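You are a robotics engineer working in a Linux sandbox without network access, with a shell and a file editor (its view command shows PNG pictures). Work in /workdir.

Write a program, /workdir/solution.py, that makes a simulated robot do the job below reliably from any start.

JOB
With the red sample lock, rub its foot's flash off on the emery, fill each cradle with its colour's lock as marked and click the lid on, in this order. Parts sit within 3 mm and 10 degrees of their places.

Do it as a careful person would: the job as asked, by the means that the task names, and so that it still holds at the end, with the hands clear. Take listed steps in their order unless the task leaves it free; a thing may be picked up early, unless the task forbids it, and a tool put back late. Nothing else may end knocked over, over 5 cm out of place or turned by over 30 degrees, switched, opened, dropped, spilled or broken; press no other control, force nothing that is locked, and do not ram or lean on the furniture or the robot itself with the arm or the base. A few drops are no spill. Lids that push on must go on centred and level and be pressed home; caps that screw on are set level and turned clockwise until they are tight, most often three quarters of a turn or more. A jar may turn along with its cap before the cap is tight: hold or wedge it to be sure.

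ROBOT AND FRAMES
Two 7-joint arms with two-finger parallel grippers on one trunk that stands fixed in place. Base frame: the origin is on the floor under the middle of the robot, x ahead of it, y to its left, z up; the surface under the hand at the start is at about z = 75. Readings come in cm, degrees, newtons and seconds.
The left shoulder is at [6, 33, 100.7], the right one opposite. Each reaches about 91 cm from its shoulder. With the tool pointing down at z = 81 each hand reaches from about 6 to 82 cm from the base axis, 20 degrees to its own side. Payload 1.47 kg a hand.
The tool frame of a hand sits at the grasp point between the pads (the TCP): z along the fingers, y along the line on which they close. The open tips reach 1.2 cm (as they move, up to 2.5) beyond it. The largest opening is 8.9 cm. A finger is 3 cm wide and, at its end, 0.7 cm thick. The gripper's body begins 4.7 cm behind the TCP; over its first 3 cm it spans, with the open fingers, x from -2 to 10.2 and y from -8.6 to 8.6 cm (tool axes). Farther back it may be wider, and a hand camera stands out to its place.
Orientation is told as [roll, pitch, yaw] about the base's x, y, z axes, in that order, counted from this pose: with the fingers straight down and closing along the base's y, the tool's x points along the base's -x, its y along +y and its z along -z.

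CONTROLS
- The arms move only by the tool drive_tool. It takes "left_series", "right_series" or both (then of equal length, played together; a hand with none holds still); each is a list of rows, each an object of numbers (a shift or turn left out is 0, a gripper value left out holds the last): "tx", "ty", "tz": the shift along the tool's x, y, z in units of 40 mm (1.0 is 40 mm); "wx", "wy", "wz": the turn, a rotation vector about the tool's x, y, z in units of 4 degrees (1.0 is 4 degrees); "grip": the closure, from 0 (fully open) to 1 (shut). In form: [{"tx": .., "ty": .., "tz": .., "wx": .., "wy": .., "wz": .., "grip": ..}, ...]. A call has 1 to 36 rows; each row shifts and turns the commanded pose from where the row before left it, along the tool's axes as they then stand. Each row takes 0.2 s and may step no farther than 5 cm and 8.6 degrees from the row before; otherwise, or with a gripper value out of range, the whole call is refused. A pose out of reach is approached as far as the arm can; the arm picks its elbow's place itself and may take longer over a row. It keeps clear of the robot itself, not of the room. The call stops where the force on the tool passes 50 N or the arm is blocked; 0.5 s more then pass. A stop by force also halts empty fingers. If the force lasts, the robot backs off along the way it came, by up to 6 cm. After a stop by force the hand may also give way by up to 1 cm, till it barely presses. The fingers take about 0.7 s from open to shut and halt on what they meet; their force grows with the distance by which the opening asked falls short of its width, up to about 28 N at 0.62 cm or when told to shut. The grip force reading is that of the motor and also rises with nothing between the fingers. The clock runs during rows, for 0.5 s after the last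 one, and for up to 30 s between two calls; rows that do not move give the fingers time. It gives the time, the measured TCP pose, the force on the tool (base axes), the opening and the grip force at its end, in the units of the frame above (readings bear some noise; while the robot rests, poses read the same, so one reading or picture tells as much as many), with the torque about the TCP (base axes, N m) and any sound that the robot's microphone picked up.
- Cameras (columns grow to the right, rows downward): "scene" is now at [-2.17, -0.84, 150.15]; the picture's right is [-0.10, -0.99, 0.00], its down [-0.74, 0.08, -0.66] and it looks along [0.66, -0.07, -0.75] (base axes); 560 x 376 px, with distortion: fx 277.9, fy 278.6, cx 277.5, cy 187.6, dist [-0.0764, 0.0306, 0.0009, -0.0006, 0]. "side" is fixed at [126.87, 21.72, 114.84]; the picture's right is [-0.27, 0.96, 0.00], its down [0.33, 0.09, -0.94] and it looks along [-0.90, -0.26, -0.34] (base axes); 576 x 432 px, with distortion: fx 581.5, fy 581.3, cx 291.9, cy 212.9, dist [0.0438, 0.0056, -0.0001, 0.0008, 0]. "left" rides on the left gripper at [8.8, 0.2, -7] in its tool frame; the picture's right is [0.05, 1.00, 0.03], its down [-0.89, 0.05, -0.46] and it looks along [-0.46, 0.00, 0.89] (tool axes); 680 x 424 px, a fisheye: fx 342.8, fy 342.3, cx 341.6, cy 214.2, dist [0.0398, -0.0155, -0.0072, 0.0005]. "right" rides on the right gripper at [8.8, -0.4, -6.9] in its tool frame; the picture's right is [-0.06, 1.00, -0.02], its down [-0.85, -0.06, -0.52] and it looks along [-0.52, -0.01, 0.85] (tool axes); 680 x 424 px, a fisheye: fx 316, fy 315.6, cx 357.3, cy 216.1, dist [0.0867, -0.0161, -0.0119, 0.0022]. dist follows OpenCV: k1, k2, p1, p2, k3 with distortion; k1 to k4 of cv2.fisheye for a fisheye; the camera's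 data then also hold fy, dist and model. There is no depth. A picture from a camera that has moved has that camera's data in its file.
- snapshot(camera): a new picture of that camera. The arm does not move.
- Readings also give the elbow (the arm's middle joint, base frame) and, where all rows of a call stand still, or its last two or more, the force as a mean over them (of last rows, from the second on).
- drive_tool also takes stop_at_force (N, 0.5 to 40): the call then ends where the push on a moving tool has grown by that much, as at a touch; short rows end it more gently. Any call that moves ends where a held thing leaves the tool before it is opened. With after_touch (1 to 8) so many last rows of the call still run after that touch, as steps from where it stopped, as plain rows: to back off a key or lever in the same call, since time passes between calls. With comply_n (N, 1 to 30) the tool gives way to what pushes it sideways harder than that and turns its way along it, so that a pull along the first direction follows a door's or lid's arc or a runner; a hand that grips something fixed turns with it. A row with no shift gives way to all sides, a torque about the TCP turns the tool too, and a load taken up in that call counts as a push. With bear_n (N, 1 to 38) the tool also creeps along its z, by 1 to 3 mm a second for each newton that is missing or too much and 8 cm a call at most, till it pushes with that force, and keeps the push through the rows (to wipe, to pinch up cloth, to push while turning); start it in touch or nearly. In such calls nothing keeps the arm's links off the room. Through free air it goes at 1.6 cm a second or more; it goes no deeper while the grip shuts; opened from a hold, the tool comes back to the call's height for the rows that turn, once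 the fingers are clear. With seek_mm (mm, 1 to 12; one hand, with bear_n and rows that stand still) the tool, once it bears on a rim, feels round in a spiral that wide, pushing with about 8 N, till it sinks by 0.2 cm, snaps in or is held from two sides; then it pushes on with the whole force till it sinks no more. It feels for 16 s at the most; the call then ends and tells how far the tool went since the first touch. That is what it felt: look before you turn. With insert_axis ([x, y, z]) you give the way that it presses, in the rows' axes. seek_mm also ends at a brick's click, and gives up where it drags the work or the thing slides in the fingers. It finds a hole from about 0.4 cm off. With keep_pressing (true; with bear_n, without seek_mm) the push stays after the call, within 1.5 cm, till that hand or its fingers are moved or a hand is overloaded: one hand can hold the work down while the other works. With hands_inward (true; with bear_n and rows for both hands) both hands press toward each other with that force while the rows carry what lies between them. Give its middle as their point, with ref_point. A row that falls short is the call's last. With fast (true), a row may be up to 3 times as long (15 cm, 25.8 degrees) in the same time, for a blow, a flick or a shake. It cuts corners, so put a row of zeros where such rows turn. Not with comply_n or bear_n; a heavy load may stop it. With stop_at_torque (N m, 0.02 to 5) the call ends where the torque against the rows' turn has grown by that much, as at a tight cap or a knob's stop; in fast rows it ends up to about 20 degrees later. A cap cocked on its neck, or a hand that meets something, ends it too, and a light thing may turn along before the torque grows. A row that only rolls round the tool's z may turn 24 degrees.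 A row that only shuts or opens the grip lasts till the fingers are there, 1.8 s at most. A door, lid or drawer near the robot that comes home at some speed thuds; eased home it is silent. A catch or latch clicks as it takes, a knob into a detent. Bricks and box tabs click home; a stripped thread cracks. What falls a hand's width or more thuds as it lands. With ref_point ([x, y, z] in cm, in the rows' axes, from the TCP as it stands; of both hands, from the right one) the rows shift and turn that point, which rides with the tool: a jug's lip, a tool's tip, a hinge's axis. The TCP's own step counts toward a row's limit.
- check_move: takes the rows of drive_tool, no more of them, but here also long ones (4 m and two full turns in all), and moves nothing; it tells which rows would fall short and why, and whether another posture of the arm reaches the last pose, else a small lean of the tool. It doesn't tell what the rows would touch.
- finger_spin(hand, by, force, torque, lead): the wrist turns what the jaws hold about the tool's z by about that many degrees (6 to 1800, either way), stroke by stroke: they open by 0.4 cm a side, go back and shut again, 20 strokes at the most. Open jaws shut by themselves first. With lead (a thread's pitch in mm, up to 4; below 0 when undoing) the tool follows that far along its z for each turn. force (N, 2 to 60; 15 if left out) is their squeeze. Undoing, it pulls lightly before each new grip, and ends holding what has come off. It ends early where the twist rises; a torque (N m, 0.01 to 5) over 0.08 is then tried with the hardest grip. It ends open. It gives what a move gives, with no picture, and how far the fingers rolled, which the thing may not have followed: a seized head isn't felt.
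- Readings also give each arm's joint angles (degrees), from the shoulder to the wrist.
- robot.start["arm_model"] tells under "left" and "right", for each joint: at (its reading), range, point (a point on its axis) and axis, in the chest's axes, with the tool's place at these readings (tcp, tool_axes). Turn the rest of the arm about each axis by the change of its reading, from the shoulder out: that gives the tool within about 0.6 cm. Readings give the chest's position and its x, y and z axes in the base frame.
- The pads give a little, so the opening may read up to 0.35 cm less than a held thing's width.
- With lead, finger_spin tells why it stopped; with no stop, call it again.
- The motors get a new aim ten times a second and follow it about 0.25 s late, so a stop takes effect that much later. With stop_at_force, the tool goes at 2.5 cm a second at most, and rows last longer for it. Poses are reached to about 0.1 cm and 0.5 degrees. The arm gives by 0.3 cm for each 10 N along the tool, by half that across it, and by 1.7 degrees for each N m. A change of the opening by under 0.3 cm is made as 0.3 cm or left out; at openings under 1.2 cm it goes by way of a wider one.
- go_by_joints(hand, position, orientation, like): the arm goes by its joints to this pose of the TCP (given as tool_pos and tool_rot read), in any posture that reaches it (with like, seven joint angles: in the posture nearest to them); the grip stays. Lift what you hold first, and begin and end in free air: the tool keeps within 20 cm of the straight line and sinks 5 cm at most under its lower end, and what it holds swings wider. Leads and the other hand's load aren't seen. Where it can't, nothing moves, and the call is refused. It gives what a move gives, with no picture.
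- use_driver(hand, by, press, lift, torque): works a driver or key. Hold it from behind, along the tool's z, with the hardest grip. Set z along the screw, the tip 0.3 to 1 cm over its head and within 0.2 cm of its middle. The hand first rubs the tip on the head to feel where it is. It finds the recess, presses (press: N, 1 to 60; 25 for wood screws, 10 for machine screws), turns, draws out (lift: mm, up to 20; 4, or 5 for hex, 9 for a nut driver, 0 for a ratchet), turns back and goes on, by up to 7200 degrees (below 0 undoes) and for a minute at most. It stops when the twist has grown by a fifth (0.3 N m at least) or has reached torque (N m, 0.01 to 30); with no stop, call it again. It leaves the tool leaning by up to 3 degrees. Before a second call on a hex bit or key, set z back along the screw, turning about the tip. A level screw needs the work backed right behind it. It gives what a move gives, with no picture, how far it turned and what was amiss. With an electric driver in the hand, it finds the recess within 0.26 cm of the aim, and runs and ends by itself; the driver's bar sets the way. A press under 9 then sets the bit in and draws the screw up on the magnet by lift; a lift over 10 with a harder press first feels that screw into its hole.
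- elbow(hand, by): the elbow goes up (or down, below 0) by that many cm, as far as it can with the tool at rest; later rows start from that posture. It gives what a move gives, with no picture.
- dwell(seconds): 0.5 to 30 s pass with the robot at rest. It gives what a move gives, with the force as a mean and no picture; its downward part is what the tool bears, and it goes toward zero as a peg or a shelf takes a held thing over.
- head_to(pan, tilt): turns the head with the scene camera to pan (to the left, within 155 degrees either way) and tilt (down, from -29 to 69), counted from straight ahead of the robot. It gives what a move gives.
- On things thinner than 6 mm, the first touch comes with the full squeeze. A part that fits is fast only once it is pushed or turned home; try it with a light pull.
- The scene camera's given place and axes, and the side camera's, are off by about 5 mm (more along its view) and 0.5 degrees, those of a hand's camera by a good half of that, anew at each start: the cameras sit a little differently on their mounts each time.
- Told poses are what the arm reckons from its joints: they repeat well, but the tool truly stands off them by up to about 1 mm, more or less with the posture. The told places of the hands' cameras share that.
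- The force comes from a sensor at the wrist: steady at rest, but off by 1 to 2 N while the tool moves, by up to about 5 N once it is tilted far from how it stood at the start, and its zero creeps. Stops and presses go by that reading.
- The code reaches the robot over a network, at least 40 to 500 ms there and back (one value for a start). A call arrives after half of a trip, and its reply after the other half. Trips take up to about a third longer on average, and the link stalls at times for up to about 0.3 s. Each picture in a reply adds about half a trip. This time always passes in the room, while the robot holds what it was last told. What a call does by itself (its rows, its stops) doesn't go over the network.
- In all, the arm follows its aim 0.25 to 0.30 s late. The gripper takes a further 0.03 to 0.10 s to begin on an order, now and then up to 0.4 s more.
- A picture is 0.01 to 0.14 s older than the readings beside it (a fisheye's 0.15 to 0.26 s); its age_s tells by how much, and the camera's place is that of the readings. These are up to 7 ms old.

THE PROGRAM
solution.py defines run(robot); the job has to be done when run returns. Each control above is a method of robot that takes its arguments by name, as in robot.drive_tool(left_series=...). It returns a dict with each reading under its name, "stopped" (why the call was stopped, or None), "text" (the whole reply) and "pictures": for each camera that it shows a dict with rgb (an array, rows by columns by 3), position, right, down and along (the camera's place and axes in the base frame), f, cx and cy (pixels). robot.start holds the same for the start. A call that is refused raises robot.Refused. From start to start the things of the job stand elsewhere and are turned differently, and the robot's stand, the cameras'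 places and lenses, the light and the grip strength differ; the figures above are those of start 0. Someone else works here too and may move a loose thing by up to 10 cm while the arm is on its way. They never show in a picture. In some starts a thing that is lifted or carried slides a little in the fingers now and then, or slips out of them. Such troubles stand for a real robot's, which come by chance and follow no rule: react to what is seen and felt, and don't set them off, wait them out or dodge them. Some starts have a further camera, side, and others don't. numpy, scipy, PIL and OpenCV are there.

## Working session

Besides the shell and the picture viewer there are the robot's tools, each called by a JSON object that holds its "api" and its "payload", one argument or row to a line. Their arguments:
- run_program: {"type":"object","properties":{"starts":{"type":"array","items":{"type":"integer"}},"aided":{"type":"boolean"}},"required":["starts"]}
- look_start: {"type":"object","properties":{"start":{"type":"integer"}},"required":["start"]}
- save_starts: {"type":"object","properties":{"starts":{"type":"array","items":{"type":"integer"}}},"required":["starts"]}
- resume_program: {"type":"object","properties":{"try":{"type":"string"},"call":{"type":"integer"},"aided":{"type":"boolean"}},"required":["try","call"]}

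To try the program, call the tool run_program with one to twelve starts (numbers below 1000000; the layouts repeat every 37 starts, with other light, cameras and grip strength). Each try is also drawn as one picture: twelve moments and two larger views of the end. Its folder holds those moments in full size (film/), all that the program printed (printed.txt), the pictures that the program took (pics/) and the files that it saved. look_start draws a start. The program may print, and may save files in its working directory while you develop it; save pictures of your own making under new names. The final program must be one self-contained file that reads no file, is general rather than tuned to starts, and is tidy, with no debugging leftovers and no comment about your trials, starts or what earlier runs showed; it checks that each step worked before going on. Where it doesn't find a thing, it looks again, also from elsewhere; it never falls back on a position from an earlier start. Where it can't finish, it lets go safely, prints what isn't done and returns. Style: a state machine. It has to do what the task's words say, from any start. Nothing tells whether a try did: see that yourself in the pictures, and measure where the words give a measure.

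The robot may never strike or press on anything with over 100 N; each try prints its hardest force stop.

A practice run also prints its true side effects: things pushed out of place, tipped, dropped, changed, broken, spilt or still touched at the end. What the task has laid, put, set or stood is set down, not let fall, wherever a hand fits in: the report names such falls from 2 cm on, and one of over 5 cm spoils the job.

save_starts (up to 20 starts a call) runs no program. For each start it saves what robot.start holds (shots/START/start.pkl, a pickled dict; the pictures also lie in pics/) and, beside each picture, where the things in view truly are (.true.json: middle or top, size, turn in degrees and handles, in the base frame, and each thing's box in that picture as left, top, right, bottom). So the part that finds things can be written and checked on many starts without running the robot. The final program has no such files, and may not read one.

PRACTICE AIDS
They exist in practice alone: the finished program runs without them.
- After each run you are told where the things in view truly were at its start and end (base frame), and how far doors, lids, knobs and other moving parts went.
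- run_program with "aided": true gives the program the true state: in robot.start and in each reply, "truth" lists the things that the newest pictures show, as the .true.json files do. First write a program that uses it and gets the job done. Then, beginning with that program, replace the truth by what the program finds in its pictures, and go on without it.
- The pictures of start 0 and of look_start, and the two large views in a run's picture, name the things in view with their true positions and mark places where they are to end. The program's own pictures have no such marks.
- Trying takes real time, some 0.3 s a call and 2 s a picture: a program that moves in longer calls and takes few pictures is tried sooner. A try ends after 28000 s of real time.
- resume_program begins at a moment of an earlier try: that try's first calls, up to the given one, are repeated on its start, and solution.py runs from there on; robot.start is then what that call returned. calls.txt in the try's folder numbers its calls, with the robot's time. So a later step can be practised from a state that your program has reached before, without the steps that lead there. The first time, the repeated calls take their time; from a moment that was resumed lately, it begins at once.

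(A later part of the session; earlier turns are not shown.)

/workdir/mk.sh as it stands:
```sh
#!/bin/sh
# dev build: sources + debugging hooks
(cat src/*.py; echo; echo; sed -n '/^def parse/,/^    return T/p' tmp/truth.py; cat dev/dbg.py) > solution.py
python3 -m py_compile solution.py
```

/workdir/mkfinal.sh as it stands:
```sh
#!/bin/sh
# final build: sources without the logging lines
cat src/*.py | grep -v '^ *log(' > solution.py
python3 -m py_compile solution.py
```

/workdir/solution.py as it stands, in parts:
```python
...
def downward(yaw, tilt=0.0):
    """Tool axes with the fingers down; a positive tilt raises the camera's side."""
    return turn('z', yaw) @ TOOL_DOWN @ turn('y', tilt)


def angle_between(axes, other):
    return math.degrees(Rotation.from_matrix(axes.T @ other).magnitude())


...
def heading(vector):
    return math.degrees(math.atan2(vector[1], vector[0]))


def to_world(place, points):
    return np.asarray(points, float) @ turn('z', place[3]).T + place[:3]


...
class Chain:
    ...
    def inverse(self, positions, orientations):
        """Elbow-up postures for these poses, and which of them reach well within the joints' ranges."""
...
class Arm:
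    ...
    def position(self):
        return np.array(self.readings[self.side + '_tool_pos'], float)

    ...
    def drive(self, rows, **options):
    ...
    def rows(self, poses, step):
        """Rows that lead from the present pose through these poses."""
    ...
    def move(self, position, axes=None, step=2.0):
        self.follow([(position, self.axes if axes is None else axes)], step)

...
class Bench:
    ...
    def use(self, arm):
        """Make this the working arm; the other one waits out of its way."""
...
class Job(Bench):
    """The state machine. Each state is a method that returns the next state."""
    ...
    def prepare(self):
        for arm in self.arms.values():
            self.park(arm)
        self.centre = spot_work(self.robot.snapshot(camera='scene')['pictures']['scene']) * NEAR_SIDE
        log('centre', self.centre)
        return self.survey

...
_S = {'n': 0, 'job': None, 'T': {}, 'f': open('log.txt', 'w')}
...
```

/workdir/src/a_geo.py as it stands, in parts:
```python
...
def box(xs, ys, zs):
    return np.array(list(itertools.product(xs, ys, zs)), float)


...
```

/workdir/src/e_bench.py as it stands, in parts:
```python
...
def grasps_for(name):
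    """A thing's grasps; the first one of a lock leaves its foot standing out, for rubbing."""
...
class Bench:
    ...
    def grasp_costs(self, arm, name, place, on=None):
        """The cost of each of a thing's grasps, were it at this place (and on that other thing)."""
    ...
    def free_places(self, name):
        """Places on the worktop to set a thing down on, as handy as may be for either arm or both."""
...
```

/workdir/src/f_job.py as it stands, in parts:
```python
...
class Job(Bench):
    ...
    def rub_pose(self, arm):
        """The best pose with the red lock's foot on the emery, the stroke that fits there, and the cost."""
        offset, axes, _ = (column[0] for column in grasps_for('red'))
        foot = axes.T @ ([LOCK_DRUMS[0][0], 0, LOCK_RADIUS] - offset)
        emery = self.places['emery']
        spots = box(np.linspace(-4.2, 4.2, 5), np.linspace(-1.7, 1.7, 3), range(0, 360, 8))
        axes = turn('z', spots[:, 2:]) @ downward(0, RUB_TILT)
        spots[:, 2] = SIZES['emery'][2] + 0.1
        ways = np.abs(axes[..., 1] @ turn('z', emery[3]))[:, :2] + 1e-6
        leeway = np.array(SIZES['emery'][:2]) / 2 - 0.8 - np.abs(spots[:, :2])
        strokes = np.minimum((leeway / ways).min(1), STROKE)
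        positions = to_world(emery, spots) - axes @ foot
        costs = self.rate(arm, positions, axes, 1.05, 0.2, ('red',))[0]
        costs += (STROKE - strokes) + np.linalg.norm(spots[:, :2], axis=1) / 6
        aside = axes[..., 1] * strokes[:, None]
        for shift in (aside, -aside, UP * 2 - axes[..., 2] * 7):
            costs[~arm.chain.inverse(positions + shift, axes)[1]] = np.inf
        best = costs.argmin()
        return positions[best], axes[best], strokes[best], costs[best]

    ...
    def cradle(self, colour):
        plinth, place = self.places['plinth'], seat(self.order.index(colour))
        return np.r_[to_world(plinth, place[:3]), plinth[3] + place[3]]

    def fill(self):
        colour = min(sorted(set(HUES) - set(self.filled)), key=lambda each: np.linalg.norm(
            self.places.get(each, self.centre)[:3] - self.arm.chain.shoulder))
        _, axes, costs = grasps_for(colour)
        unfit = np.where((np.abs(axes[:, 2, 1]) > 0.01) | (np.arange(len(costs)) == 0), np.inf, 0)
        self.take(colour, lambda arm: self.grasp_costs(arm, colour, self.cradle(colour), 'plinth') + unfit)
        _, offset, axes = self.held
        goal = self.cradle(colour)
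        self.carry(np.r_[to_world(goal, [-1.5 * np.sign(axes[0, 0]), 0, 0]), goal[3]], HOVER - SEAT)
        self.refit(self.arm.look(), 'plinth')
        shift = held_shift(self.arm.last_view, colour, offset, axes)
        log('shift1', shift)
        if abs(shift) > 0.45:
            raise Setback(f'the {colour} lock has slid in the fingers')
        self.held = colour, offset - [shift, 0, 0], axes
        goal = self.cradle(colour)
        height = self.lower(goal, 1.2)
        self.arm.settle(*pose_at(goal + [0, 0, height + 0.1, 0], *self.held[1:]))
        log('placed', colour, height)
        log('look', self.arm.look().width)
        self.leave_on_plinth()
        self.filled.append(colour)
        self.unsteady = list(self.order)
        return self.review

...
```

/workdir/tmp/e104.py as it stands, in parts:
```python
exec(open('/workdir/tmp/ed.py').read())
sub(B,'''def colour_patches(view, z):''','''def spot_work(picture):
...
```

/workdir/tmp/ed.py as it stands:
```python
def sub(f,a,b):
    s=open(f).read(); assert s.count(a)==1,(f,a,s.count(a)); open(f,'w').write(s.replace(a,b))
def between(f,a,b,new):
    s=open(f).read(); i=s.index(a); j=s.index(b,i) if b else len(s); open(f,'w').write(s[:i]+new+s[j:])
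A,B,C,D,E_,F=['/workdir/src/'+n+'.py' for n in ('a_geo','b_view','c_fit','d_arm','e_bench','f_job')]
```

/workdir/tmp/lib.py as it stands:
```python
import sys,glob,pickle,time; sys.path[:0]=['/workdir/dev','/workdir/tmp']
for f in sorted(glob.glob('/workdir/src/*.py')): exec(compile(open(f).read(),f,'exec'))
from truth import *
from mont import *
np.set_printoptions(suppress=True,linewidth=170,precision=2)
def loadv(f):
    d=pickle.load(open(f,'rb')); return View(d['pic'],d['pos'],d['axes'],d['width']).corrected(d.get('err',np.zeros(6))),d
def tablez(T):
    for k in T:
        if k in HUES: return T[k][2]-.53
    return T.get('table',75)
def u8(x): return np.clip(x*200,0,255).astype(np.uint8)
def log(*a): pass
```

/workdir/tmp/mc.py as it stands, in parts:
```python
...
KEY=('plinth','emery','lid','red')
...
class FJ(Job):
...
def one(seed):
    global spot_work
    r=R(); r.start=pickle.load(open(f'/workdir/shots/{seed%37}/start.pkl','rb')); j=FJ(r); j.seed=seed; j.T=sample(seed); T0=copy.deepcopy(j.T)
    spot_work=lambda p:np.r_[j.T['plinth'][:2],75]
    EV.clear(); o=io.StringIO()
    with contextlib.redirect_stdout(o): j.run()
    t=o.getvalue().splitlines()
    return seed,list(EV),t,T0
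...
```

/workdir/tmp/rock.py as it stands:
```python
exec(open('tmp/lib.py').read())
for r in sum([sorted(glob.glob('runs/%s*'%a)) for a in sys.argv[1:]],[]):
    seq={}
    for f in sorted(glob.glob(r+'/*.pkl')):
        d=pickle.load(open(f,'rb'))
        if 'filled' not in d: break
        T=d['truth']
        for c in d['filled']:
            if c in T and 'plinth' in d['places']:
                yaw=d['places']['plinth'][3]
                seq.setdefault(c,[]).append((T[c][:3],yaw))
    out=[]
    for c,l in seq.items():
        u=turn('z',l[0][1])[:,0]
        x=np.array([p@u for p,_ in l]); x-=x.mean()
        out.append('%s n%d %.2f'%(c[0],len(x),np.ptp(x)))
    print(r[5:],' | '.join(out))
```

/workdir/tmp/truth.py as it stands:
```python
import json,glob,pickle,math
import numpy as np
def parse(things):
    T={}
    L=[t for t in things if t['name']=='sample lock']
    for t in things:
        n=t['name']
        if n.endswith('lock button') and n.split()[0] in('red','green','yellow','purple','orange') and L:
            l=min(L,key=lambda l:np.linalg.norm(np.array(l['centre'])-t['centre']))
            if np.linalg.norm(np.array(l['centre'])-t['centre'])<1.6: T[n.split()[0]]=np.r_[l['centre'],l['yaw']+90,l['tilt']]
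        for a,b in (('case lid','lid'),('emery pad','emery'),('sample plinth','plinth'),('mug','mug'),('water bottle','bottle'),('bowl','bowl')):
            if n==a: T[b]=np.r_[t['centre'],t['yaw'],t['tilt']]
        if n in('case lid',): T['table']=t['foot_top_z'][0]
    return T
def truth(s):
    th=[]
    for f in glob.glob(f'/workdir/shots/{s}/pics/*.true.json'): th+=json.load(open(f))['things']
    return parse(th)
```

{"api": "run_program", "payload": {
  "starts": [25,34,35],
  "aided": true
}}

```text
start 25: the program ran to its end; ended at 914 s after 450 calls; force stops 0; side effects: none; picture: runs/053_start25/film.png
truly, at the start (base frame, cm): sample lock middle [70.3, -4.6, 76.0], turned -66.0 degrees; sample lock middle [58.3, -25.0, 76.0], turned -107.0 degrees; sample lock middle [59.0, -11.6, 76.0], turned 116.0 degrees; sample lock middle [58.6, -5.6, 76.0], turned 175.0 degrees; sample lock middle [64.6, -8.9, 76.0], turned -41.0 degrees; case lid middle [50.7, -34.9, 76.9], turned 34.0 degrees; mug middle [45.6, -51.5, 80.4], turned 173.0 degrees; lid middle [50.3, -64.9, 96.5], turned 65.0 degrees; green lock button middle [59.4, -25.4, 76.0], slid to -0.0 (shut 0.0, open 0.4); water bottle middle [50.3, -64.9, 86.2], turned 65.0 degrees; purple lock button middle [58.5, -6.7, 76.0], slid to -0.0 (shut 0.0, open 0.4); yellow lock button middle [58.0, -12.1, 76.0], slid to -0.0 (shut 0.0, open 0.4); bowl middle [60.6, -55.0, 77.7], turned 39.0 degrees
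truly, at the end (base frame, cm): sample lock middle [69.4, -18.9, 77.5], turned 36.0 degrees; sample lock middle [73.9, -15.7, 77.5], turned 36.0 degrees; sample lock middle [71.8, -17.2, 77.5], turned 36.0 degrees; sample lock middle [67.3, -20.5, 77.5], turned 37.0 degrees; sample lock middle [64.8, -22.1, 77.5], turned 36.0 degrees; case lid middle [68.9, -18.1, 77.2], turned 36.0 degrees; lid middle [50.3, -64.9, 96.5], turned 65.0 degrees; mug middle [45.6, -51.5, 80.4], turned 173.0 degrees; water bottle middle [50.3, -64.9, 86.2], turned 65.0 degrees; bowl middle [60.6, -55.0, 77.7], turned 39.0 degrees
truly, parts that move: green lock button slides from 0 (shut) to 4 (open) mm: -0 at the start, -0 to -0 on the way, -0 at the end; purple lock button slides from 0 (shut) to 4 (open) mm: -0 at the start, -0 to -0 on the way, -0 at the end; yellow lock button slides from 0 (shut) to 4 (open) mm: -0 at the start, -0 to -0 on the way, -0 at the end; orange lock button slides from 0 (shut) to 4 (open) mm: -0 at the start, -0 to -0 on the way, -0 at the end; red lock button slides from 0 (shut) to 4 (open) mm: -0 at the start, -0 to -0 on the way, -0 at the end; cord lock button slides from 0 (shut) to 4 (open) mm: -0 at the start, -0 to -0 on the way, -0 at the end

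start 34: the program ran to its end; ended at 1027 s after 528 calls; force stops 0; side effects: none; picture: runs/053_start34/film.png
truly, at the start (base frame, cm): sample lock middle [68.0, 4.2, 76.2], turned -68.0 degrees; sample lock middle [67.2, -8.1, 76.2], turned -154.0 degrees; sample lock middle [61.9, -4.2, 76.2], turned 160.0 degrees; sample lock middle [72.7, -3.2, 76.2], turned -129.0 degrees; sample lock middle [65.4, -1.7, 76.2], turned -66.0 degrees; case lid middle [57.3, -32.2, 77.0], turned -112.0 degrees; yellow lock button middle [61.5, -5.3, 76.2], slid to -0.0 (shut 0.0, open 0.4); lid middle [54.6, -56.2, 96.7], turned 110.0 degrees; mug middle [52.8, -46.0, 80.3], turned 164.0 degrees; green lock button middle [67.7, -9.1, 76.2], slid to -0.0 (shut 0.0, open 0.4); sample plinth middle [71.3, -13.4, 76.6], turned -151.0 degrees; orange lock button middle [66.4, -1.2, 76.2], slid to -0.0 (shut 0.0, open 0.4)
truly, at the end (base frame, cm): sample lock middle [71.9, -14.2, 77.6], turned 29.0 degrees; sample lock middle [76.8, -11.5, 77.6], turned 29.0 degrees; sample lock middle [74.2, -12.8, 77.6], turned 29.0 degrees; sample lock middle [69.3, -15.7, 77.6], turned 29.0 degrees; sample lock middle [66.9, -17.0, 77.6], turned 29.0 degrees; case lid middle [71.4, -13.4, 77.3], turned 29.0 degrees; lid middle [54.6, -56.2, 96.7], turned 110.0 degrees; water bottle middle [54.6, -56.2, 86.3], turned 110.0 degrees; mug middle [52.8, -46.0, 80.3], turned 164.0 degrees
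truly, parts that move: yellow lock button slides from 0 (shut) to 4 (open) mm: -0 at the start, -0 to -0 on the way, -0 at the end; green lock button slides from 0 (shut) to 4 (open) mm: -0 at the start, -0 to -0 on the way, -0 at the end; orange lock button slides from 0 (shut) to 4 (open) mm: -0 at the start, -0 to -0 on the way, -0 at the end; red lock button slides from 0 (shut) to 4 (open) mm: -0 at the start, -0 to -0 on the way, -0 at the end; purple lock button slides from 0 (shut) to 4 (open) mm: -0 at the start, -0 to -0 on the way, -0 at the end; cord lock button slides from 0 (shut) to 4 (open) mm: -0 at the start, -0 to -0 on the way, -0 at the end

start 35: the program ran to its end; ended at 904 s after 420 calls; force stops 0; side effects: none; picture: runs/053_start35/film.png
truly, at the start (base frame, cm): sample lock middle [69.6, 23.7, 76.4], turned -69.0 degrees; sample lock middle [58.2, 9.7, 76.4], turned -130.0 degrees; sample lock middle [50.1, 4.8, 76.4], turned -172.0 degrees; sample lock middle [66.4, 25.1, 76.4], turned -172.0 degrees; sample lock middle [59.8, 12.4, 76.4], turned -10.0 degrees; case lid middle [60.9, -7.5, 77.3], turned -66.0 degrees; purple lock button middle [66.5, 24.0, 76.4], slid to -0.0 (shut 0.0, open 0.4); red lock button middle [70.6, 24.1, 76.4], slid to -0.0 (shut 0.0, open 0.4); yellow lock button middle [50.3, 3.7, 76.4], slid to -0.0 (shut 0.0, open 0.4); orange lock button middle [60.0, 13.5, 76.4], slid to -0.0 (shut 0.0, open 0.4); mug middle [44.8, -29.7, 80.5], turned -171.0 degrees; lid middle [58.5, -38.1, 96.9], turned 70.0 degrees; emery pad middle [78.3, 25.4, 76.6], turned -144.0 degrees; green lock button middle [59.1, 8.9, 76.4], slid to -0.0 (shut 0.0, open 0.4); sample plinth middle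 [66.5, 11.0, 76.9], turned -79.0 degrees; bowl middle [62.2, -25.5, 78.2], turned 31.0 degrees
truly, at the end (base frame, cm): sample lock middle [67.6, 11.1, 77.9], turned 101.0 degrees; sample lock middle [66.4, 16.6, 77.9], turned 101.0 degrees; sample lock middle [66.9, 13.9, 77.9], turned 101.0 degrees; sample lock middle [68.0, 8.4, 77.9], turned 101.0 degrees; sample lock middle [68.6, 5.6, 77.9], turned 101.0 degrees; case lid middle [66.6, 11.0, 77.6], turned 101.0 degrees; lid middle [58.5, -38.1, 96.9], turned 70.0 degrees; mug middle [44.8, -29.7, 80.5], turned -171.0 degrees; water bottle middle [58.5, -38.1, 86.6], turned 70.0 degrees
truly, parts that move: purple lock button slides from 0 (shut) to 4 (open) mm: -0 at the start, -0 to -0 on the way, -0 at the end; red lock button slides from 0 (shut) to 4 (open) mm: -0 at the start, -0 to -0 on the way, -0 at the end; yellow lock button slides from 0 (shut) to 4 (open) mm: -0 at the start, -0 to -0 on the way, -0 at the end; orange lock button slides from 0 (shut) to 4 (open) mm: -0 at the start, -0 to -0 on the way, -0 at the end; green lock button slides from 0 (shut) to 4 (open) mm: -0 at the start, -0 to -0 on the way, -0 at the end; cord lock button slides from 0 (shut) to 4 (open) mm: -0 at the start, -0 to -0 on the way, -0 at the end
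```

```bash
cd /workdir && for s in 25 34 35; do echo == $s; cat runs/053_start$s/printed.txt; grep -E "centre|calib|handover|flash|SETBACK|route|MOVED" runs/053_start$s/log.txt | cut -c1-150; done; cat tmp/mc.txt
```

```text
== 25
#-1 centre [60.99 -15.94 75.00]
#1 calib left [-0.05 -0.04 0.13 0.05 0.06 -0.11] 0.71
#7 handover right inf 9.21
#9 calib right [0.11 -0.07 0.17 0.07 0.04 0.16] 0.79
#11 route red right 28 [54.95 -15.39 75.52 0.00]
#13 MOVED red [70.30 -4.60 76.00 24.00 90.00] [54.70 -15.40 76.00 -1.00 90.00]
#13 route red right 0 None
#17 flash 0.02 0.63 [-9.70 0.12 9.69]
#19 route red right 0 None
#23 flash 0.02 0.68 [-9.67 0.15 9.74]
#25 route red right 25 None
#30 route green right 31 None
#35 route yellow right 1 None
#40 route purple right 1 None
#45 route orange right 25 None
#56 MOVED green [74.10 -15.50 77.40 126.00 90.00] [73.90 -15.70 77.50 126.00 90.00]
#61 route lid right 40 None
== 34
#-1 centre [62.90 -11.26 75.00]
#1 calib left [0.34 -0.19 0.72 0.08 0.04 -0.25] 0.77
#9 route red left 7 [60.79 -10.56 75.75 0.00]
#11 MOVED red [68.00 4.20 76.20 22.00 90.00] [60.40 -10.50 76.20 0.00 90.00]
#11 route red right 0 None
#13 calib right [-0.13 -0.12 0.19 0.02 0.16 0.06] 0.62
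#17 flash 0.06 0.86 [-11.24 0.59 9.65]
#19 route red right 0 None
#23 flash 0.05 0.84 [-11.18 0.52 9.64]
#25 route red right 25 None
#30 route yellow right 4 None
#35 route green right 1 [58.79 -19.56 75.75 90.00]
#37 MOVED green [67.20 -8.10 76.20 -64.00 90.00] [58.80 -19.90 76.20 90.00 90.00]
#37 route green left 19 None
#42 route orange right 25 None
#47 route purple right 34 None
#60 route lid right 0 None
== 35
#-1 centre [56.95 10.84 75.00]
#1 calib left [0.21 0.00 -0.30 0.05 0.08 0.08] 0.77
#14 route red left 0 None
#18 flash 0.02 0.82 [-11.04 0.25 10.31]
#20 route red left 0 None
#24 flash 0.03 0.77 [-10.99 0.40 10.40]
#26 route yellow left 1 None
#31 route green left 31 None
#36 route orange left 1 None
#41 route purple left 1 None
#47 route red left 25 None
#58 route lid left 0 None
140 ['r:red', 'r:yellow', 'r:orange'] ['fill: no way to carry the green'] Not done: filling the green cradle, clic plinth[  72    0 -182] emery[ 89  14 150] lid[ 52 -18  44] red[76 18 35]
141 [] ['rub: no way to carry the red'] Not done: rubbing the red lock's flash o plinth[ 74 -14 -94] emery[89 -2 84] lid[ 63 -26  94] red[73  6 25]
143 ['r:red'] ['fill: no way to carry the purple'] Not done: filling the purple cradle, cli plinth[  78  -13 -131] emery[ 90   1 102] lid[ 62 -28 357] red[74  3 56]
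164 ['r:red'] ['fill: no way to carry the orange'] Not done: filling the orange cradle, fil plinth[  70   -3 -178] emery[ 79  13 141] lid[ 56 -20 289] red[75  8  4]
189 [] ['fill: no way to carry the yellow'] Not done: filling the red cradle, fillin plinth[  72  -15 -167] emery[86  3 62] lid[ 53 -32  16] red[70  9 37]
193 ['r:red'] ['fill: no way to carry the green'] Not done: filling the red cradle, fillin plinth[  76    5 -166] emery[ 90  17 131] lid[ 55 -13 207] red[74 20 37]
194 [] ['fill: no way to carry the red'] Not done: filling the red cradle, fillin plinth[  74  -15 -168] emery[ 87   5 173] lid[ 65 -27 332] red[63 -5 33]
232 ['r:red', 'r:red', 'r:green'] ['fill: no way to carry the purple'] Not done: filling the purple cradle, cli plinth[  72  -10 -154] emery[ 82   0 -28] lid[ 53 -28 308] red[70 -2  3]
275 ['h:right'] ['rub: no way to carry the red'] Not done: rubbing the red lock's flash o plinth[ 71  -9 192] emery[ 91   0 101] lid[ 58 -23 178] red[ 79   4 -12]
280 [] ['rub: no way to carry the red'] Not done: rubbing the red lock's flash o plinth[  77  -14 -114] emery[ 91  -2 111] lid[ 57 -27 329] red[77  0  3]
287 ['r:red'] ['fill: no way to carry the orange'] Not done: filling the red cradle, fillin plinth[  71  -14 -171] emery[ 82   2 109] lid[ 57 -27  58] red[68  2 30]
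288 [] ['rub: no way to carry the red'] Not done: rubbing the red lock's flash o plinth[  74  -10 -105] emery[91  6 80] lid[ 55 -22 237] red[70  6  0]
289 ['r:red'] ['fill: no way to carry the yellow'] Not done: filling the red cradle, fillin plinth[  72  -15 -171] emery[ 87   2 161] lid[ 57 -31 275] red[75  1 54]
301 ['r:red'] ['fill: no way to carry the red'] Not done: filling the red cradle, fillin plinth[  69  -14 -167] emery[86 -4 59] lid[ 51 -28  58] red[ 68   3 -31]
333 ['r:red'] ['fill: no way to carry the yellow'] Not done: filling the red cradle, fillin plinth[ 74   5 177] emery[ 92  14 105] lid[ 56  -9 254] red[ 74  22 -26]
339 ['r:red'] ['fill: no way to carry the purple'] Not done: filling the purple cradle, cli plinth[  72   -3 -100] emery[ 87   7 136] lid[ 53 -18  84] red[73 17 15]
341 [] ['fill: no way to carry the purple'] Not done: filling the red cradle, fillin plinth[  74  -12 -174] emery[76  6 98] lid[ 63 -38 282] red[65  4 54]
343 [] ['rub: no way to carry the red'] Not done: rubbing the red lock's flash o plinth[  73   -2 -137] emery[91  6 70] lid[ 57 -21 232] red[80 15 46]
```

```bash
cd /workdir && tail -1 tmp/mc.txt; cat > dev/reach.py <<'EOF'
def run(robot):
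    j = Job(robot); _S['job'] = j
    j.prepare()
    arm = j.arms['left']; arm.calibrated = True; j.use(arm)
    print(robot.start['arm_model']['left']['range'])
    sh = arm.chain.shoulder
    for tilt, z, r0 in ((0, 88, 60), (73, 92, 80)):
        b = heading(j.centre - sh)
        axes = downward(b + 180, tilt)
        arm.move(np.r_[arm.position[:2], 100])
        arm.move(to_world(np.r_[sh[:2], z + 6, b], [r0, 0, 0]), axes)
        for r in np.arange(r0, r0 + 16, 1.0):
            p = to_world(np.r_[sh[:2], z, b], [r, 0, 0])
            rep = arm.drive(arm.rows([(p, axes)], 2))
            q, ok = arm.chain.inverse(p[None], axes[None])
            print(tilt, r, ok, np.round(arm.position - p, 2), round(angle_between(arm.axes, axes), 2), np.degrees(arm.joints).round(1), rep['stopped'])
            if np.linalg.norm(arm.position - p) > 1.5: break
        arm.move(to_world(np.r_[sh[:2], z + 3, b], [r0, 0, 0]), axes)
EOF
./mk.sh && cat dev/reach.py >> solution.py
```

```text
bad 18 of 300 handover 5 stopover 113
```

{"api": "run_program", "payload": {
  "starts": [0],
  "aided": true
}}

```text
start 0: the program crashed; ended at 53 s after 40 calls; force stops 0; side effects: none; picture: runs/054_start0/film.png
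truly, at the start (base frame, cm): sample lock middle [72.7, 15.4, 75.5], turned -62.0 degrees; sample lock middle [63.9, -7.4, 75.5], turned -120.0 degrees; sample lock middle [67.3, 3.6, 75.5], turned -180.0 degrees; sample lock middle [70.9, 7.5, 75.5], turned -125.0 degrees; sample lock middle [61.3, 1.8, 75.5], turned -38.0 degrees; case lid middle [53.4, -16.0, 76.3], turned -88.0 degrees; green lock button middle [64.9, -8.0, 75.5], slid to -0.0 (shut 0.0, open 0.4); orange lock button middle [62.0, 2.7, 75.5], slid to -0.0 (shut 0.0, open 0.4); mug middle [55.4, -37.9, 79.7], turned -157.0 degrees; yellow lock button middle [67.3, 2.4, 75.5], slid to -0.0 (shut 0.0, open 0.4); lid middle [64.7, -48.6, 96.0], turned 83.0 degrees; sample plinth middle [75.9, -2.7, 75.9], turned -125.0 degrees; purple lock button middle [71.8, 6.9, 75.5], slid to -0.0 (shut 0.0, open 0.4); cord lock button middle [80.7, -17.2, 75.5], slid to -0.0 (shut 0.0, open 0.4); bowl middle [71.8, -38.8, 77.1], turned 60.0 degrees; water bottle middle [64.7, -48.6, 85.6], turned 83.0 degrees
truly, at the end (base frame, cm): sample lock middle [72.7, 15.4, 75.5], turned -62.0 degrees; sample lock middle [63.9, -7.4, 75.5], turned -120.0 degrees; sample lock middle [67.3, 3.6, 75.5], turned -180.0 degrees; sample lock middle [70.9, 7.5, 75.5], turned -125.0 degrees; sample lock middle [61.3, 1.8, 75.5], turned -38.0 degrees; case lid middle [53.4, -16.0, 76.3], turned -88.0 degrees; cord lock button middle [86.6, -12.2, 75.5], slid to -0.0 (shut 0.0, open 0.4); blocked cord lock middle [87.4, -10.3, 75.5], turned -179.0 degrees; cord lock button middle [87.4, -9.2, 75.5], slid to -0.0 (shut 0.0, open 0.4); blocked cord lock middle [84.5, -15.0, 75.5], turned 108.0 degrees; cord lock middle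 [86.9, -13.3, 75.5], turned -164.0 degrees; cord lock button middle [85.6, -14.6, 75.5], slid to -0.0 (shut 0.0, open 0.4); cord lock middle [81.8, -17.2, 75.5], turned -1.0 degrees; cord lock button middle [80.7, -17.2, 75.5], slid to -0.0 (shut 0.0, open 0.4); cord lock button middle [86.0, -17.4, 75.5], slid to -0.0 (shut 0.0, open 0.4); cord lock middle [86.9, -18.2, 75.5], turned -130.0 degrees
truly, parts that move: green lock button slides from 0 (shut) to 4 (open) mm: -0 at the start, -0 to -0 on the way, -0 at the end; orange lock button slides from 0 (shut) to 4 (open) mm: -0 at the start, -0 to -0 on the way, -0 at the end; yellow lock button slides from 0 (shut) to 4 (open) mm: -0 at the start, -0 to -0 on the way, -0 at the end; purple lock button slides from 0 (shut) to 4 (open) mm: -0 at the start, -0 to -0 on the way, -0 at the end; cord lock button slides from 0 (shut) to 4 (open) mm: -0 at the start, -0 to -0 on the way, -0 at the end; red lock button slides from 0 (shut) to 4 (open) mm: -0 at the start, -0 to -0 on the way, -0 at the end
[28.2 51.8  2.4 54.3 -1.8 73.9  0.7] None
0 70.0 [ True] [ 0.01  0.03 -0.1 ] 0.12 [28.5 56.2  2.3 46.6 -1.9 77.2  0.7] None
0 71.0 [False] [-0.04 -0.05  0.07] 0.12 [28.8 62.2  2.2 35.6 -1.9 82.2  0.6] None
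0 72.0 [False] [-0.49  0.21  0.04] 0.65 [29.4 70.1  1.8 21.1 -2.  88.5  0. ] None
0 73.0 [False] [-1.36  0.78  0.  ] 0.54 [29.4 69.8  1.8 21.8 -2.  88.3  0. ] None
73 80.0 [ True] [ 0.03  0.03 -0.16] 0.12 [ 30.2  54.   -1.3  87.5  -0.8 -34.6   1.7] None
73 81.0 [ True] [0.   0.06 0.02] 0.12 [ 30.1  55.4  -1.2  84.4  -0.9 -32.9   1.7] None
73 82.0 [ True] [ 0.01 -0.02  0.01] 0.39 [ 30.6  57.2  -1.6  80.7   0.1 -31.    1.4] None
73 83.0 [ True] [-0.02 -0.01 -0.1 ] 0.44 [ 30.3  59.1  -1.4  77.   -0.6 -28.9   1.3] None
73 84.0 [ True] [ 0.02 -0.01  0.04] 0.12 [ 29.9  61.2  -0.9  72.9  -1.  -27.2   1.6] None
73 85.0 [ True] [-0.05  0.04  0.11] 0.17 [ 29.8  63.2  -0.8  69.   -1.  -25.2   1.6] None
73 86.0 [ True] [ 0.05 -0.01  0.01] 0.17 [ 29.7  66.1  -0.7  63.6  -1.1 -22.7   1.6] None
73 87.0 [ True] [ 0.02 -0.04 -0.14] 0.63 [ 30.3  68.7  -1.6  58.4   0.2 -19.6   1.7] None
73 88.0 [ True] [-0.01  0.04  0.  ] 0.05 [ 29.4  71.9  -0.3  52.3  -1.3 -17.2   1.5] None
73 89.0 [False] [-0.03 -0.    0.  ] 0.29 [ 29.5  76.1  -0.3  44.4  -1.3 -13.8   1.4] None
73 90.0 [False] [-0.02 -0.02  0.11] 0.36 [29.9 83.6 -1.8 30.1 -0.4 -6.7  2.2] None
73 91.0 [False] [-0.74  0.45  0.02] 0.38 [29.8 86.3 -1.7 25.2 -0.4 -4.5  2. ] None
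73 92.0 [False] [-1.62  0.93  0.07] 0.38 [29.9 88.7 -1.9 20.7  1.  -2.5  0.9] None
Traceback (most recent call last):
  File "solution.py", line 1599, in run
    arm.move(to_world(np.r_[sh[:2], z + 3, b], [r0, 0, 0]), axes)
    ~~~~~~~~^^^^^^^^^^^^^^^^^^^^^^^^^^^^^^^^^^^^^^^^^^^^^^^^^^^^^
  File "solution.py", line 664, in move
    self.follow([(position, self.axes if axes is None else axes)], step)
    ~~~~~~~~~~~^^^^^^^^^^^^^^^^^^^^^^^^^^^^^^^^^^^^^^^^^^^^^^^^^^^^^^^^^
  File "solution.py", line 1578, in _follow
    try: _follow0(self, poses, step)
         ~~~~~~~~^^^^^^^^^^^^^^^^^^^
  File "solution.py", line 661, in follow
    raise Setback(f"the {self.side} hand fell short: {reply['stopped']}")
<run_path>.Setback: the left hand fell short: stopped in row 6 (left hand): the arm was blocked; the commanded pose is now the measured one
```

```bash
cd /workdir && cat $(ls -d runs/* | tail -1)/printed.txt; ./mkfinal.sh
```

```text
[[-175.0, 175.0], [-116.0, 118.0], [-175.0, 175.0], [-3.0, 181.0], [-175.0, 175.0], [-95.0, 178.0], [-175.0, 175.0]]
0 60.0 [ True] [ 0.02  0.01 -0.05] 0.12 [27.5 29.7  2.5 91.2 -1.3 59.1  0.8] None
0 61.0 [ True] [-0.03 -0.03 -0.01] 0.45 [27.9 31.7  2.4 87.9 -1.8 60.7  1.2] None
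0 62.0 [ True] [0.03 0.01 0.05] 0.45 [27.5 33.7  2.6 84.7 -1.5 61.7  0.4] None
0 63.0 [ True] [-0.   -0.05 -0.03] 0.15 [27.7 35.9  2.5 81.3 -1.5 62.9  0.9] None
0 64.0 [ True] [-0.    0.06 -0.01] 0.15 [27.7 38.   2.5 77.8 -1.6 64.3  0.8] None
0 65.0 [ True] [-0.05 -0.03  0.01] 0.42 [28.  40.   2.4 74.5 -1.8 65.2  1. ] None
0 66.0 [ True] [0.12 0.04 0.01] 0.15 [27.9 43.2  2.4 69.  -1.7 67.9  0.8] None
0 67.0 [ True] [-0.07 -0.03  0.03] 0.15 [28.1 45.5  2.4 65.  -1.7 69.5  0.9] None
0 68.0 [ True] [ 0.03 -0.1  -0.02] 0.36 [28.5 49.1  2.2 59.  -2.1 72.1  1. ] None
0 69.0 [ True] [-0.    0.1   0.02] 0.15 [28.2 51.8  2.4 54.3 -1.8 73.9  0.7] None
0 70.0 [ True] [ 0.01  0.03 -0.1 ] 0.12 [28.5 56.2  2.3 46.6 -1.9 77.2  0.7] None
0 71.0 [False] [-0.04 -0.05  0.07] 0.12 [28.8 62.2  2.2 35.6 -1.9 82.2  0.6] None
0 72.0 [False] [-0.49  0.21  0.04] 0.65 [29.4 70.1  1.8 21.1 -2.  88.5  0. ] None
0 73.0 [False] [-1.36  0.78  0.  ] 0.54 [29.4 69.8  1.8 21.8 -2.  88.3  0. ] None
73 80.0 [ True] [ 0.03  0.03 -0.16] 0.12 [ 30.2  54.   -1.3  87.5  -0.8 -34.6   1.7] None
73 81.0 [ True] [0.   0.06 0.02] 0.12 [ 30.1  55.4  -1.2  84.4  -0.9 -32.9   1.7] None
73 82.0 [ True] [ 0.01 -0.02  0.01] 0.39 [ 30.6  57.2  -1.6  80.7   0.1 -31.    1.4] None
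73 83.0 [ True] [-0.02 -0.01 -0.1 ] 0.44 [ 30.3  59.1  -1.4  77.   -0.6 -28.9   1.3] None
73 84.0 [ True] [ 0.02 -0.01  0.04] 0.12 [ 29.9  61.2  -0.9  72.9  -1.  -27.2   1.6] None
73 85.0 [ True] [-0.05  0.04  0.11] 0.17 [ 29.8  63.2  -0.8  69.   -1.  -25.2   1.6] None
73 86.0 [ True] [ 0.05 -0.01  0.01] 0.17 [ 29.7  66.1  -0.7  63.6  -1.1 -22.7   1.6] None
73 87.0 [ True] [ 0.02 -0.04 -0.14] 0.63 [ 30.3  68.7  -1.6  58.4   0.2 -19.6   1.7] None
73 88.0 [ True] [-0.01  0.04  0.  ] 0.05 [ 29.4  71.9  -0.3  52.3  -1.3 -17.2   1.5] None
73 89.0 [False] [-0.03 -0.    0.  ] 0.29 [ 29.5  76.1  -0.3  44.4  -1.3 -13.8   1.4] None
73 90.0 [False] [-0.02 -0.02  0.11] 0.36 [29.9 83.6 -1.8 30.1 -0.4 -6.7  2.2] None
73 91.0 [False] [-0.74  0.45  0.02] 0.38 [29.8 86.3 -1.7 25.2 -0.4 -4.5  2. ] None
73 92.0 [False] [-1.62  0.93  0.07] 0.38 [29.9 88.7 -1.9 20.7  1.  -2.5  0.9] None
Traceback (most recent call last):
  File "solution.py", line 1599, in run
    arm.move(to_world(np.r_[sh[:2], z + 3, b], [r0, 0, 0]), axes)
    ~~~~~~~~^^^^^^^^^^^^^^^^^^^^^^^^^^^^^^^^^^^^^^^^^^^^^^^^^^^^^
  File "solution.py", line 664, in move
    self.follow([(position, self.axes if axes is None else axes)], step)
    ~~~~~~~~~~~^^^^^^^^^^^^^^^^^^^^^^^^^^^^^^^^^^^^^^^^^^^^^^^^^^^^^^^^^
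  File "solution.py", line 1578, in _follow
    try: _follow0(self, poses, step)
         ~~~~~~~~^^^^^^^^^^^^^^^^^^^
  File "solution.py", line 661, in follow
    raise Setback(f"the {self.side} hand fell short: {reply['stopped']}")
<run_path>.Setback: the left hand fell short: stopped in row 6 (left hand): the arm was blocked; the commanded pose is now the measured one
```

```bash
cd /workdir && python3 - <<'EOF'
exec(open('/workdir/tmp/ed.py').read())
sub(F,'''        _, axes, costs = grasps_for(colour)
        unfit = np.where((np.abs(axes[:, 2, 1]) > 0.01) | (np.arange(len(costs)) == 0), np.inf, 0)
''','''        sideways = np.abs(grasps_for(colour)[1][1:, 2, 1]) > 0.01  # such a lean is only for the edge of reach
        unfit = np.r_[np.inf, 20 * sideways]
''')
sub(F,'''box(np.linspace(-4.2, 4.2, 5), np.linspace(-1.7, 1.7, 3), range(0, 360, 8))''','''box((-4.9, -4.2, -2.1, 0, 2.1, 4.2, 4.9), (-2.4, -1.7, 0, 1.7, 2.4), range(0, 360, 8))''')
EOF
cat > tmp/mc2.py <<'EOF'
import sys; a=sys.argv[1:]; sys.argv=sys.argv[:1]
exec(open('/workdir/tmp/mc.py').read())
from multiprocessing import Pool
with Pool(2) as p:
    for seed,ev,t,T in p.imap(one,[int(x) for x in a]):
        print(seed,ev,t[:1],t[-1:] and t[-1][:40],*[f"{n}{np.round(T[n][[0,1,3]]).astype(int)}" for n in KEY if t],flush=True)
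EOF
python3 tmp/mc2.py $(grep -v ^bad tmp/mc.txt | cut -d' ' -f1); cat dev/rock.py
```

```text
140 ['r:red', 'r:yellow', 'r:orange', 'r:green'] [] []
141 ['r:red', 'r:purple', 'r:green'] [] []
143 ['r:red', 'r:purple'] [] []
164 ['r:red'] [] []
189 [] [] []
193 ['r:red', 'r:green', 'r:red', 'r:purple'] [] []
194 [] ['fill: no way to carry the orange'] Not done: filling the orange cradle, fil plinth[  74  -15 -168] emery[ 87   5 173] lid[ 65 -27 332] red[63 -5 33]
232 ['r:red', 'r:red', 'r:green'] ['fill: no way to carry the purple'] Not done: filling the purple cradle, cli plinth[  72  -10 -154] emery[ 82   0 -28] lid[ 53 -28 308] red[70 -2  3]
275 ['h:right', 'r:red', 'h:right', 'r:red'] [] []
280 [] ['rub: no way to carry the red'] Not done: rubbing the red lock's flash o plinth[  77  -14 -114] emery[ 91  -2 111] lid[ 57 -27 329] red[77  0  3]
287 ['r:red'] [] []
288 ['r:red', 'r:purple'] [] []
289 ['r:red'] [] []
301 ['r:red'] [] []
333 ['r:red', 'r:yellow'] ['fill: no way to carry the green'] Not done: filling the red cradle, fillin plinth[ 74   5 177] emery[ 92  14 105] lid[ 56  -9 254] red[ 74  22 -26]
339 ['r:red'] ['fill: no way to carry the purple'] Not done: filling the purple cradle, cli plinth[  72   -3 -100] emery[ 87   7 136] lid[ 53 -18  84] red[73 17 15]
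341 [] ['fill: no way to carry the yellow'] Not done: filling the red cradle, fillin plinth[  74  -12 -174] emery[76  6 98] lid[ 63 -38 282] red[65  4 54]
343 ['r:red', 'r:green', 'r:purple'] [] []

# ---- rocking logger, rub skipped (needs resume.py, lidlog.py)
class _Count:
    def __init__(self, robot): self._r, self.n = robot, 0
    def __getattr__(self, k):
        v = getattr(self._r, k)
        if k in ('start', 'Refused'): return v
        def f(**a):
            self.n += 1
            return v(**a)
        return f
_steady0, _cover0, _finish0 = Job.steady, Job.cover, Job.finish
def safe_rock(job, tag):
    try: rock(job, '%s@%d' % (tag, job.robot.n), 5)
    except Exception as e: log('ROCK', tag, 'failed', e)
def steady(self):
    safe_rock(self, 'filled')
    return _steady0(self)
def cover(self):
    safe_rock(self, 'steady')
    return _cover0(self)
def finish(self):
    _finish0(self)
    safe_rock(self, 'end')
def rub(self): return self.review
Job.steady, Job.cover, Job.finish, Job.rub = steady, cover, finish, rub
def run(robot):
    _S['job'] = Job(_Count(robot))
    _S['job'].run()
```

```bash
cd /workdir && cat > tmp/mc3.py <<'EOF'
import sys; a=sys.argv[1:]; sys.argv=sys.argv[:1]
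exec(open('/workdir/tmp/mc.py').read())
r0=Job.route
def route(s,name,gc):
    try: return r0(s,name,gc)
    except Setback:
        print(s.seed,name,s.places[name],'here',[round(s.grasp_costs(a,name,s.places[name]).min(),1) for a in s.arms.values()],'goal',[round(gc(a).min(),1) for a in s.arms.values()],s.cradle(name),len(s.free_places(name)),file=sys.stderr); raise KeyboardInterrupt
FJ.route=route
for x in a:
    try: one(int(x))
    except KeyboardInterrupt: pass
EOF
python3 tmp/mc3.py 194 232 280 333 339 341
```

```text
194 orange [72.44 -6.38 75.91 52.3 ] here [np.float64(inf), np.float64(0.0)] goal [np.float64(inf), np.float64(inf)] [  79.3   -14.22   77.36 -258.4 ] 24
232 purple [ 81.94 -11.9   74.55  82.8 ] here [np.float64(inf), np.float64(inf)] goal [np.float64(0.0), np.float64(0.0)] [  67.54  -13.1    76.   -243.64] 24
280 red [76.66  0.43 74.85  3.21] here [np.float64(0.0), np.float64(0.0)] goal [np.float64(inf), np.float64(inf)] [  75.24  -19.06   76.3  -204.48] 24
333 green [ 63.52   9.34  75.16 178.96] here [np.float64(0.0), np.float64(0.0)] goal [np.float64(inf), np.float64(inf)] [79.58  4.34 76.61 86.83] 36
339 purple [ 83.26   2.6   75.17 272.79] here [np.float64(inf), np.float64(inf)] goal [np.float64(0.0), np.float64(0.0)] [  72.33   -6.06   76.62 -190.06] 36
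341 yellow [ 70.36 -36.1   74.59 190.38] here [np.float64(inf), np.float64(0.0)] goal [np.float64(inf), np.float64(inf)] [  79.67  -12.38   76.04 -263.63] 24
```

```bash
cd /workdir && ./mk.sh && python3 - <<'EOF'
exec(open('/workdir/tmp/ed.py').read())
S='/workdir/solution.py'
sub(S,'20 * sideways','20 * ~sideways')
sub(S,'(-2.4, -1.7, 0, 1.7, 2.4)','(-2.4, 2.4)')
EOF
```

```text
(no output)
```

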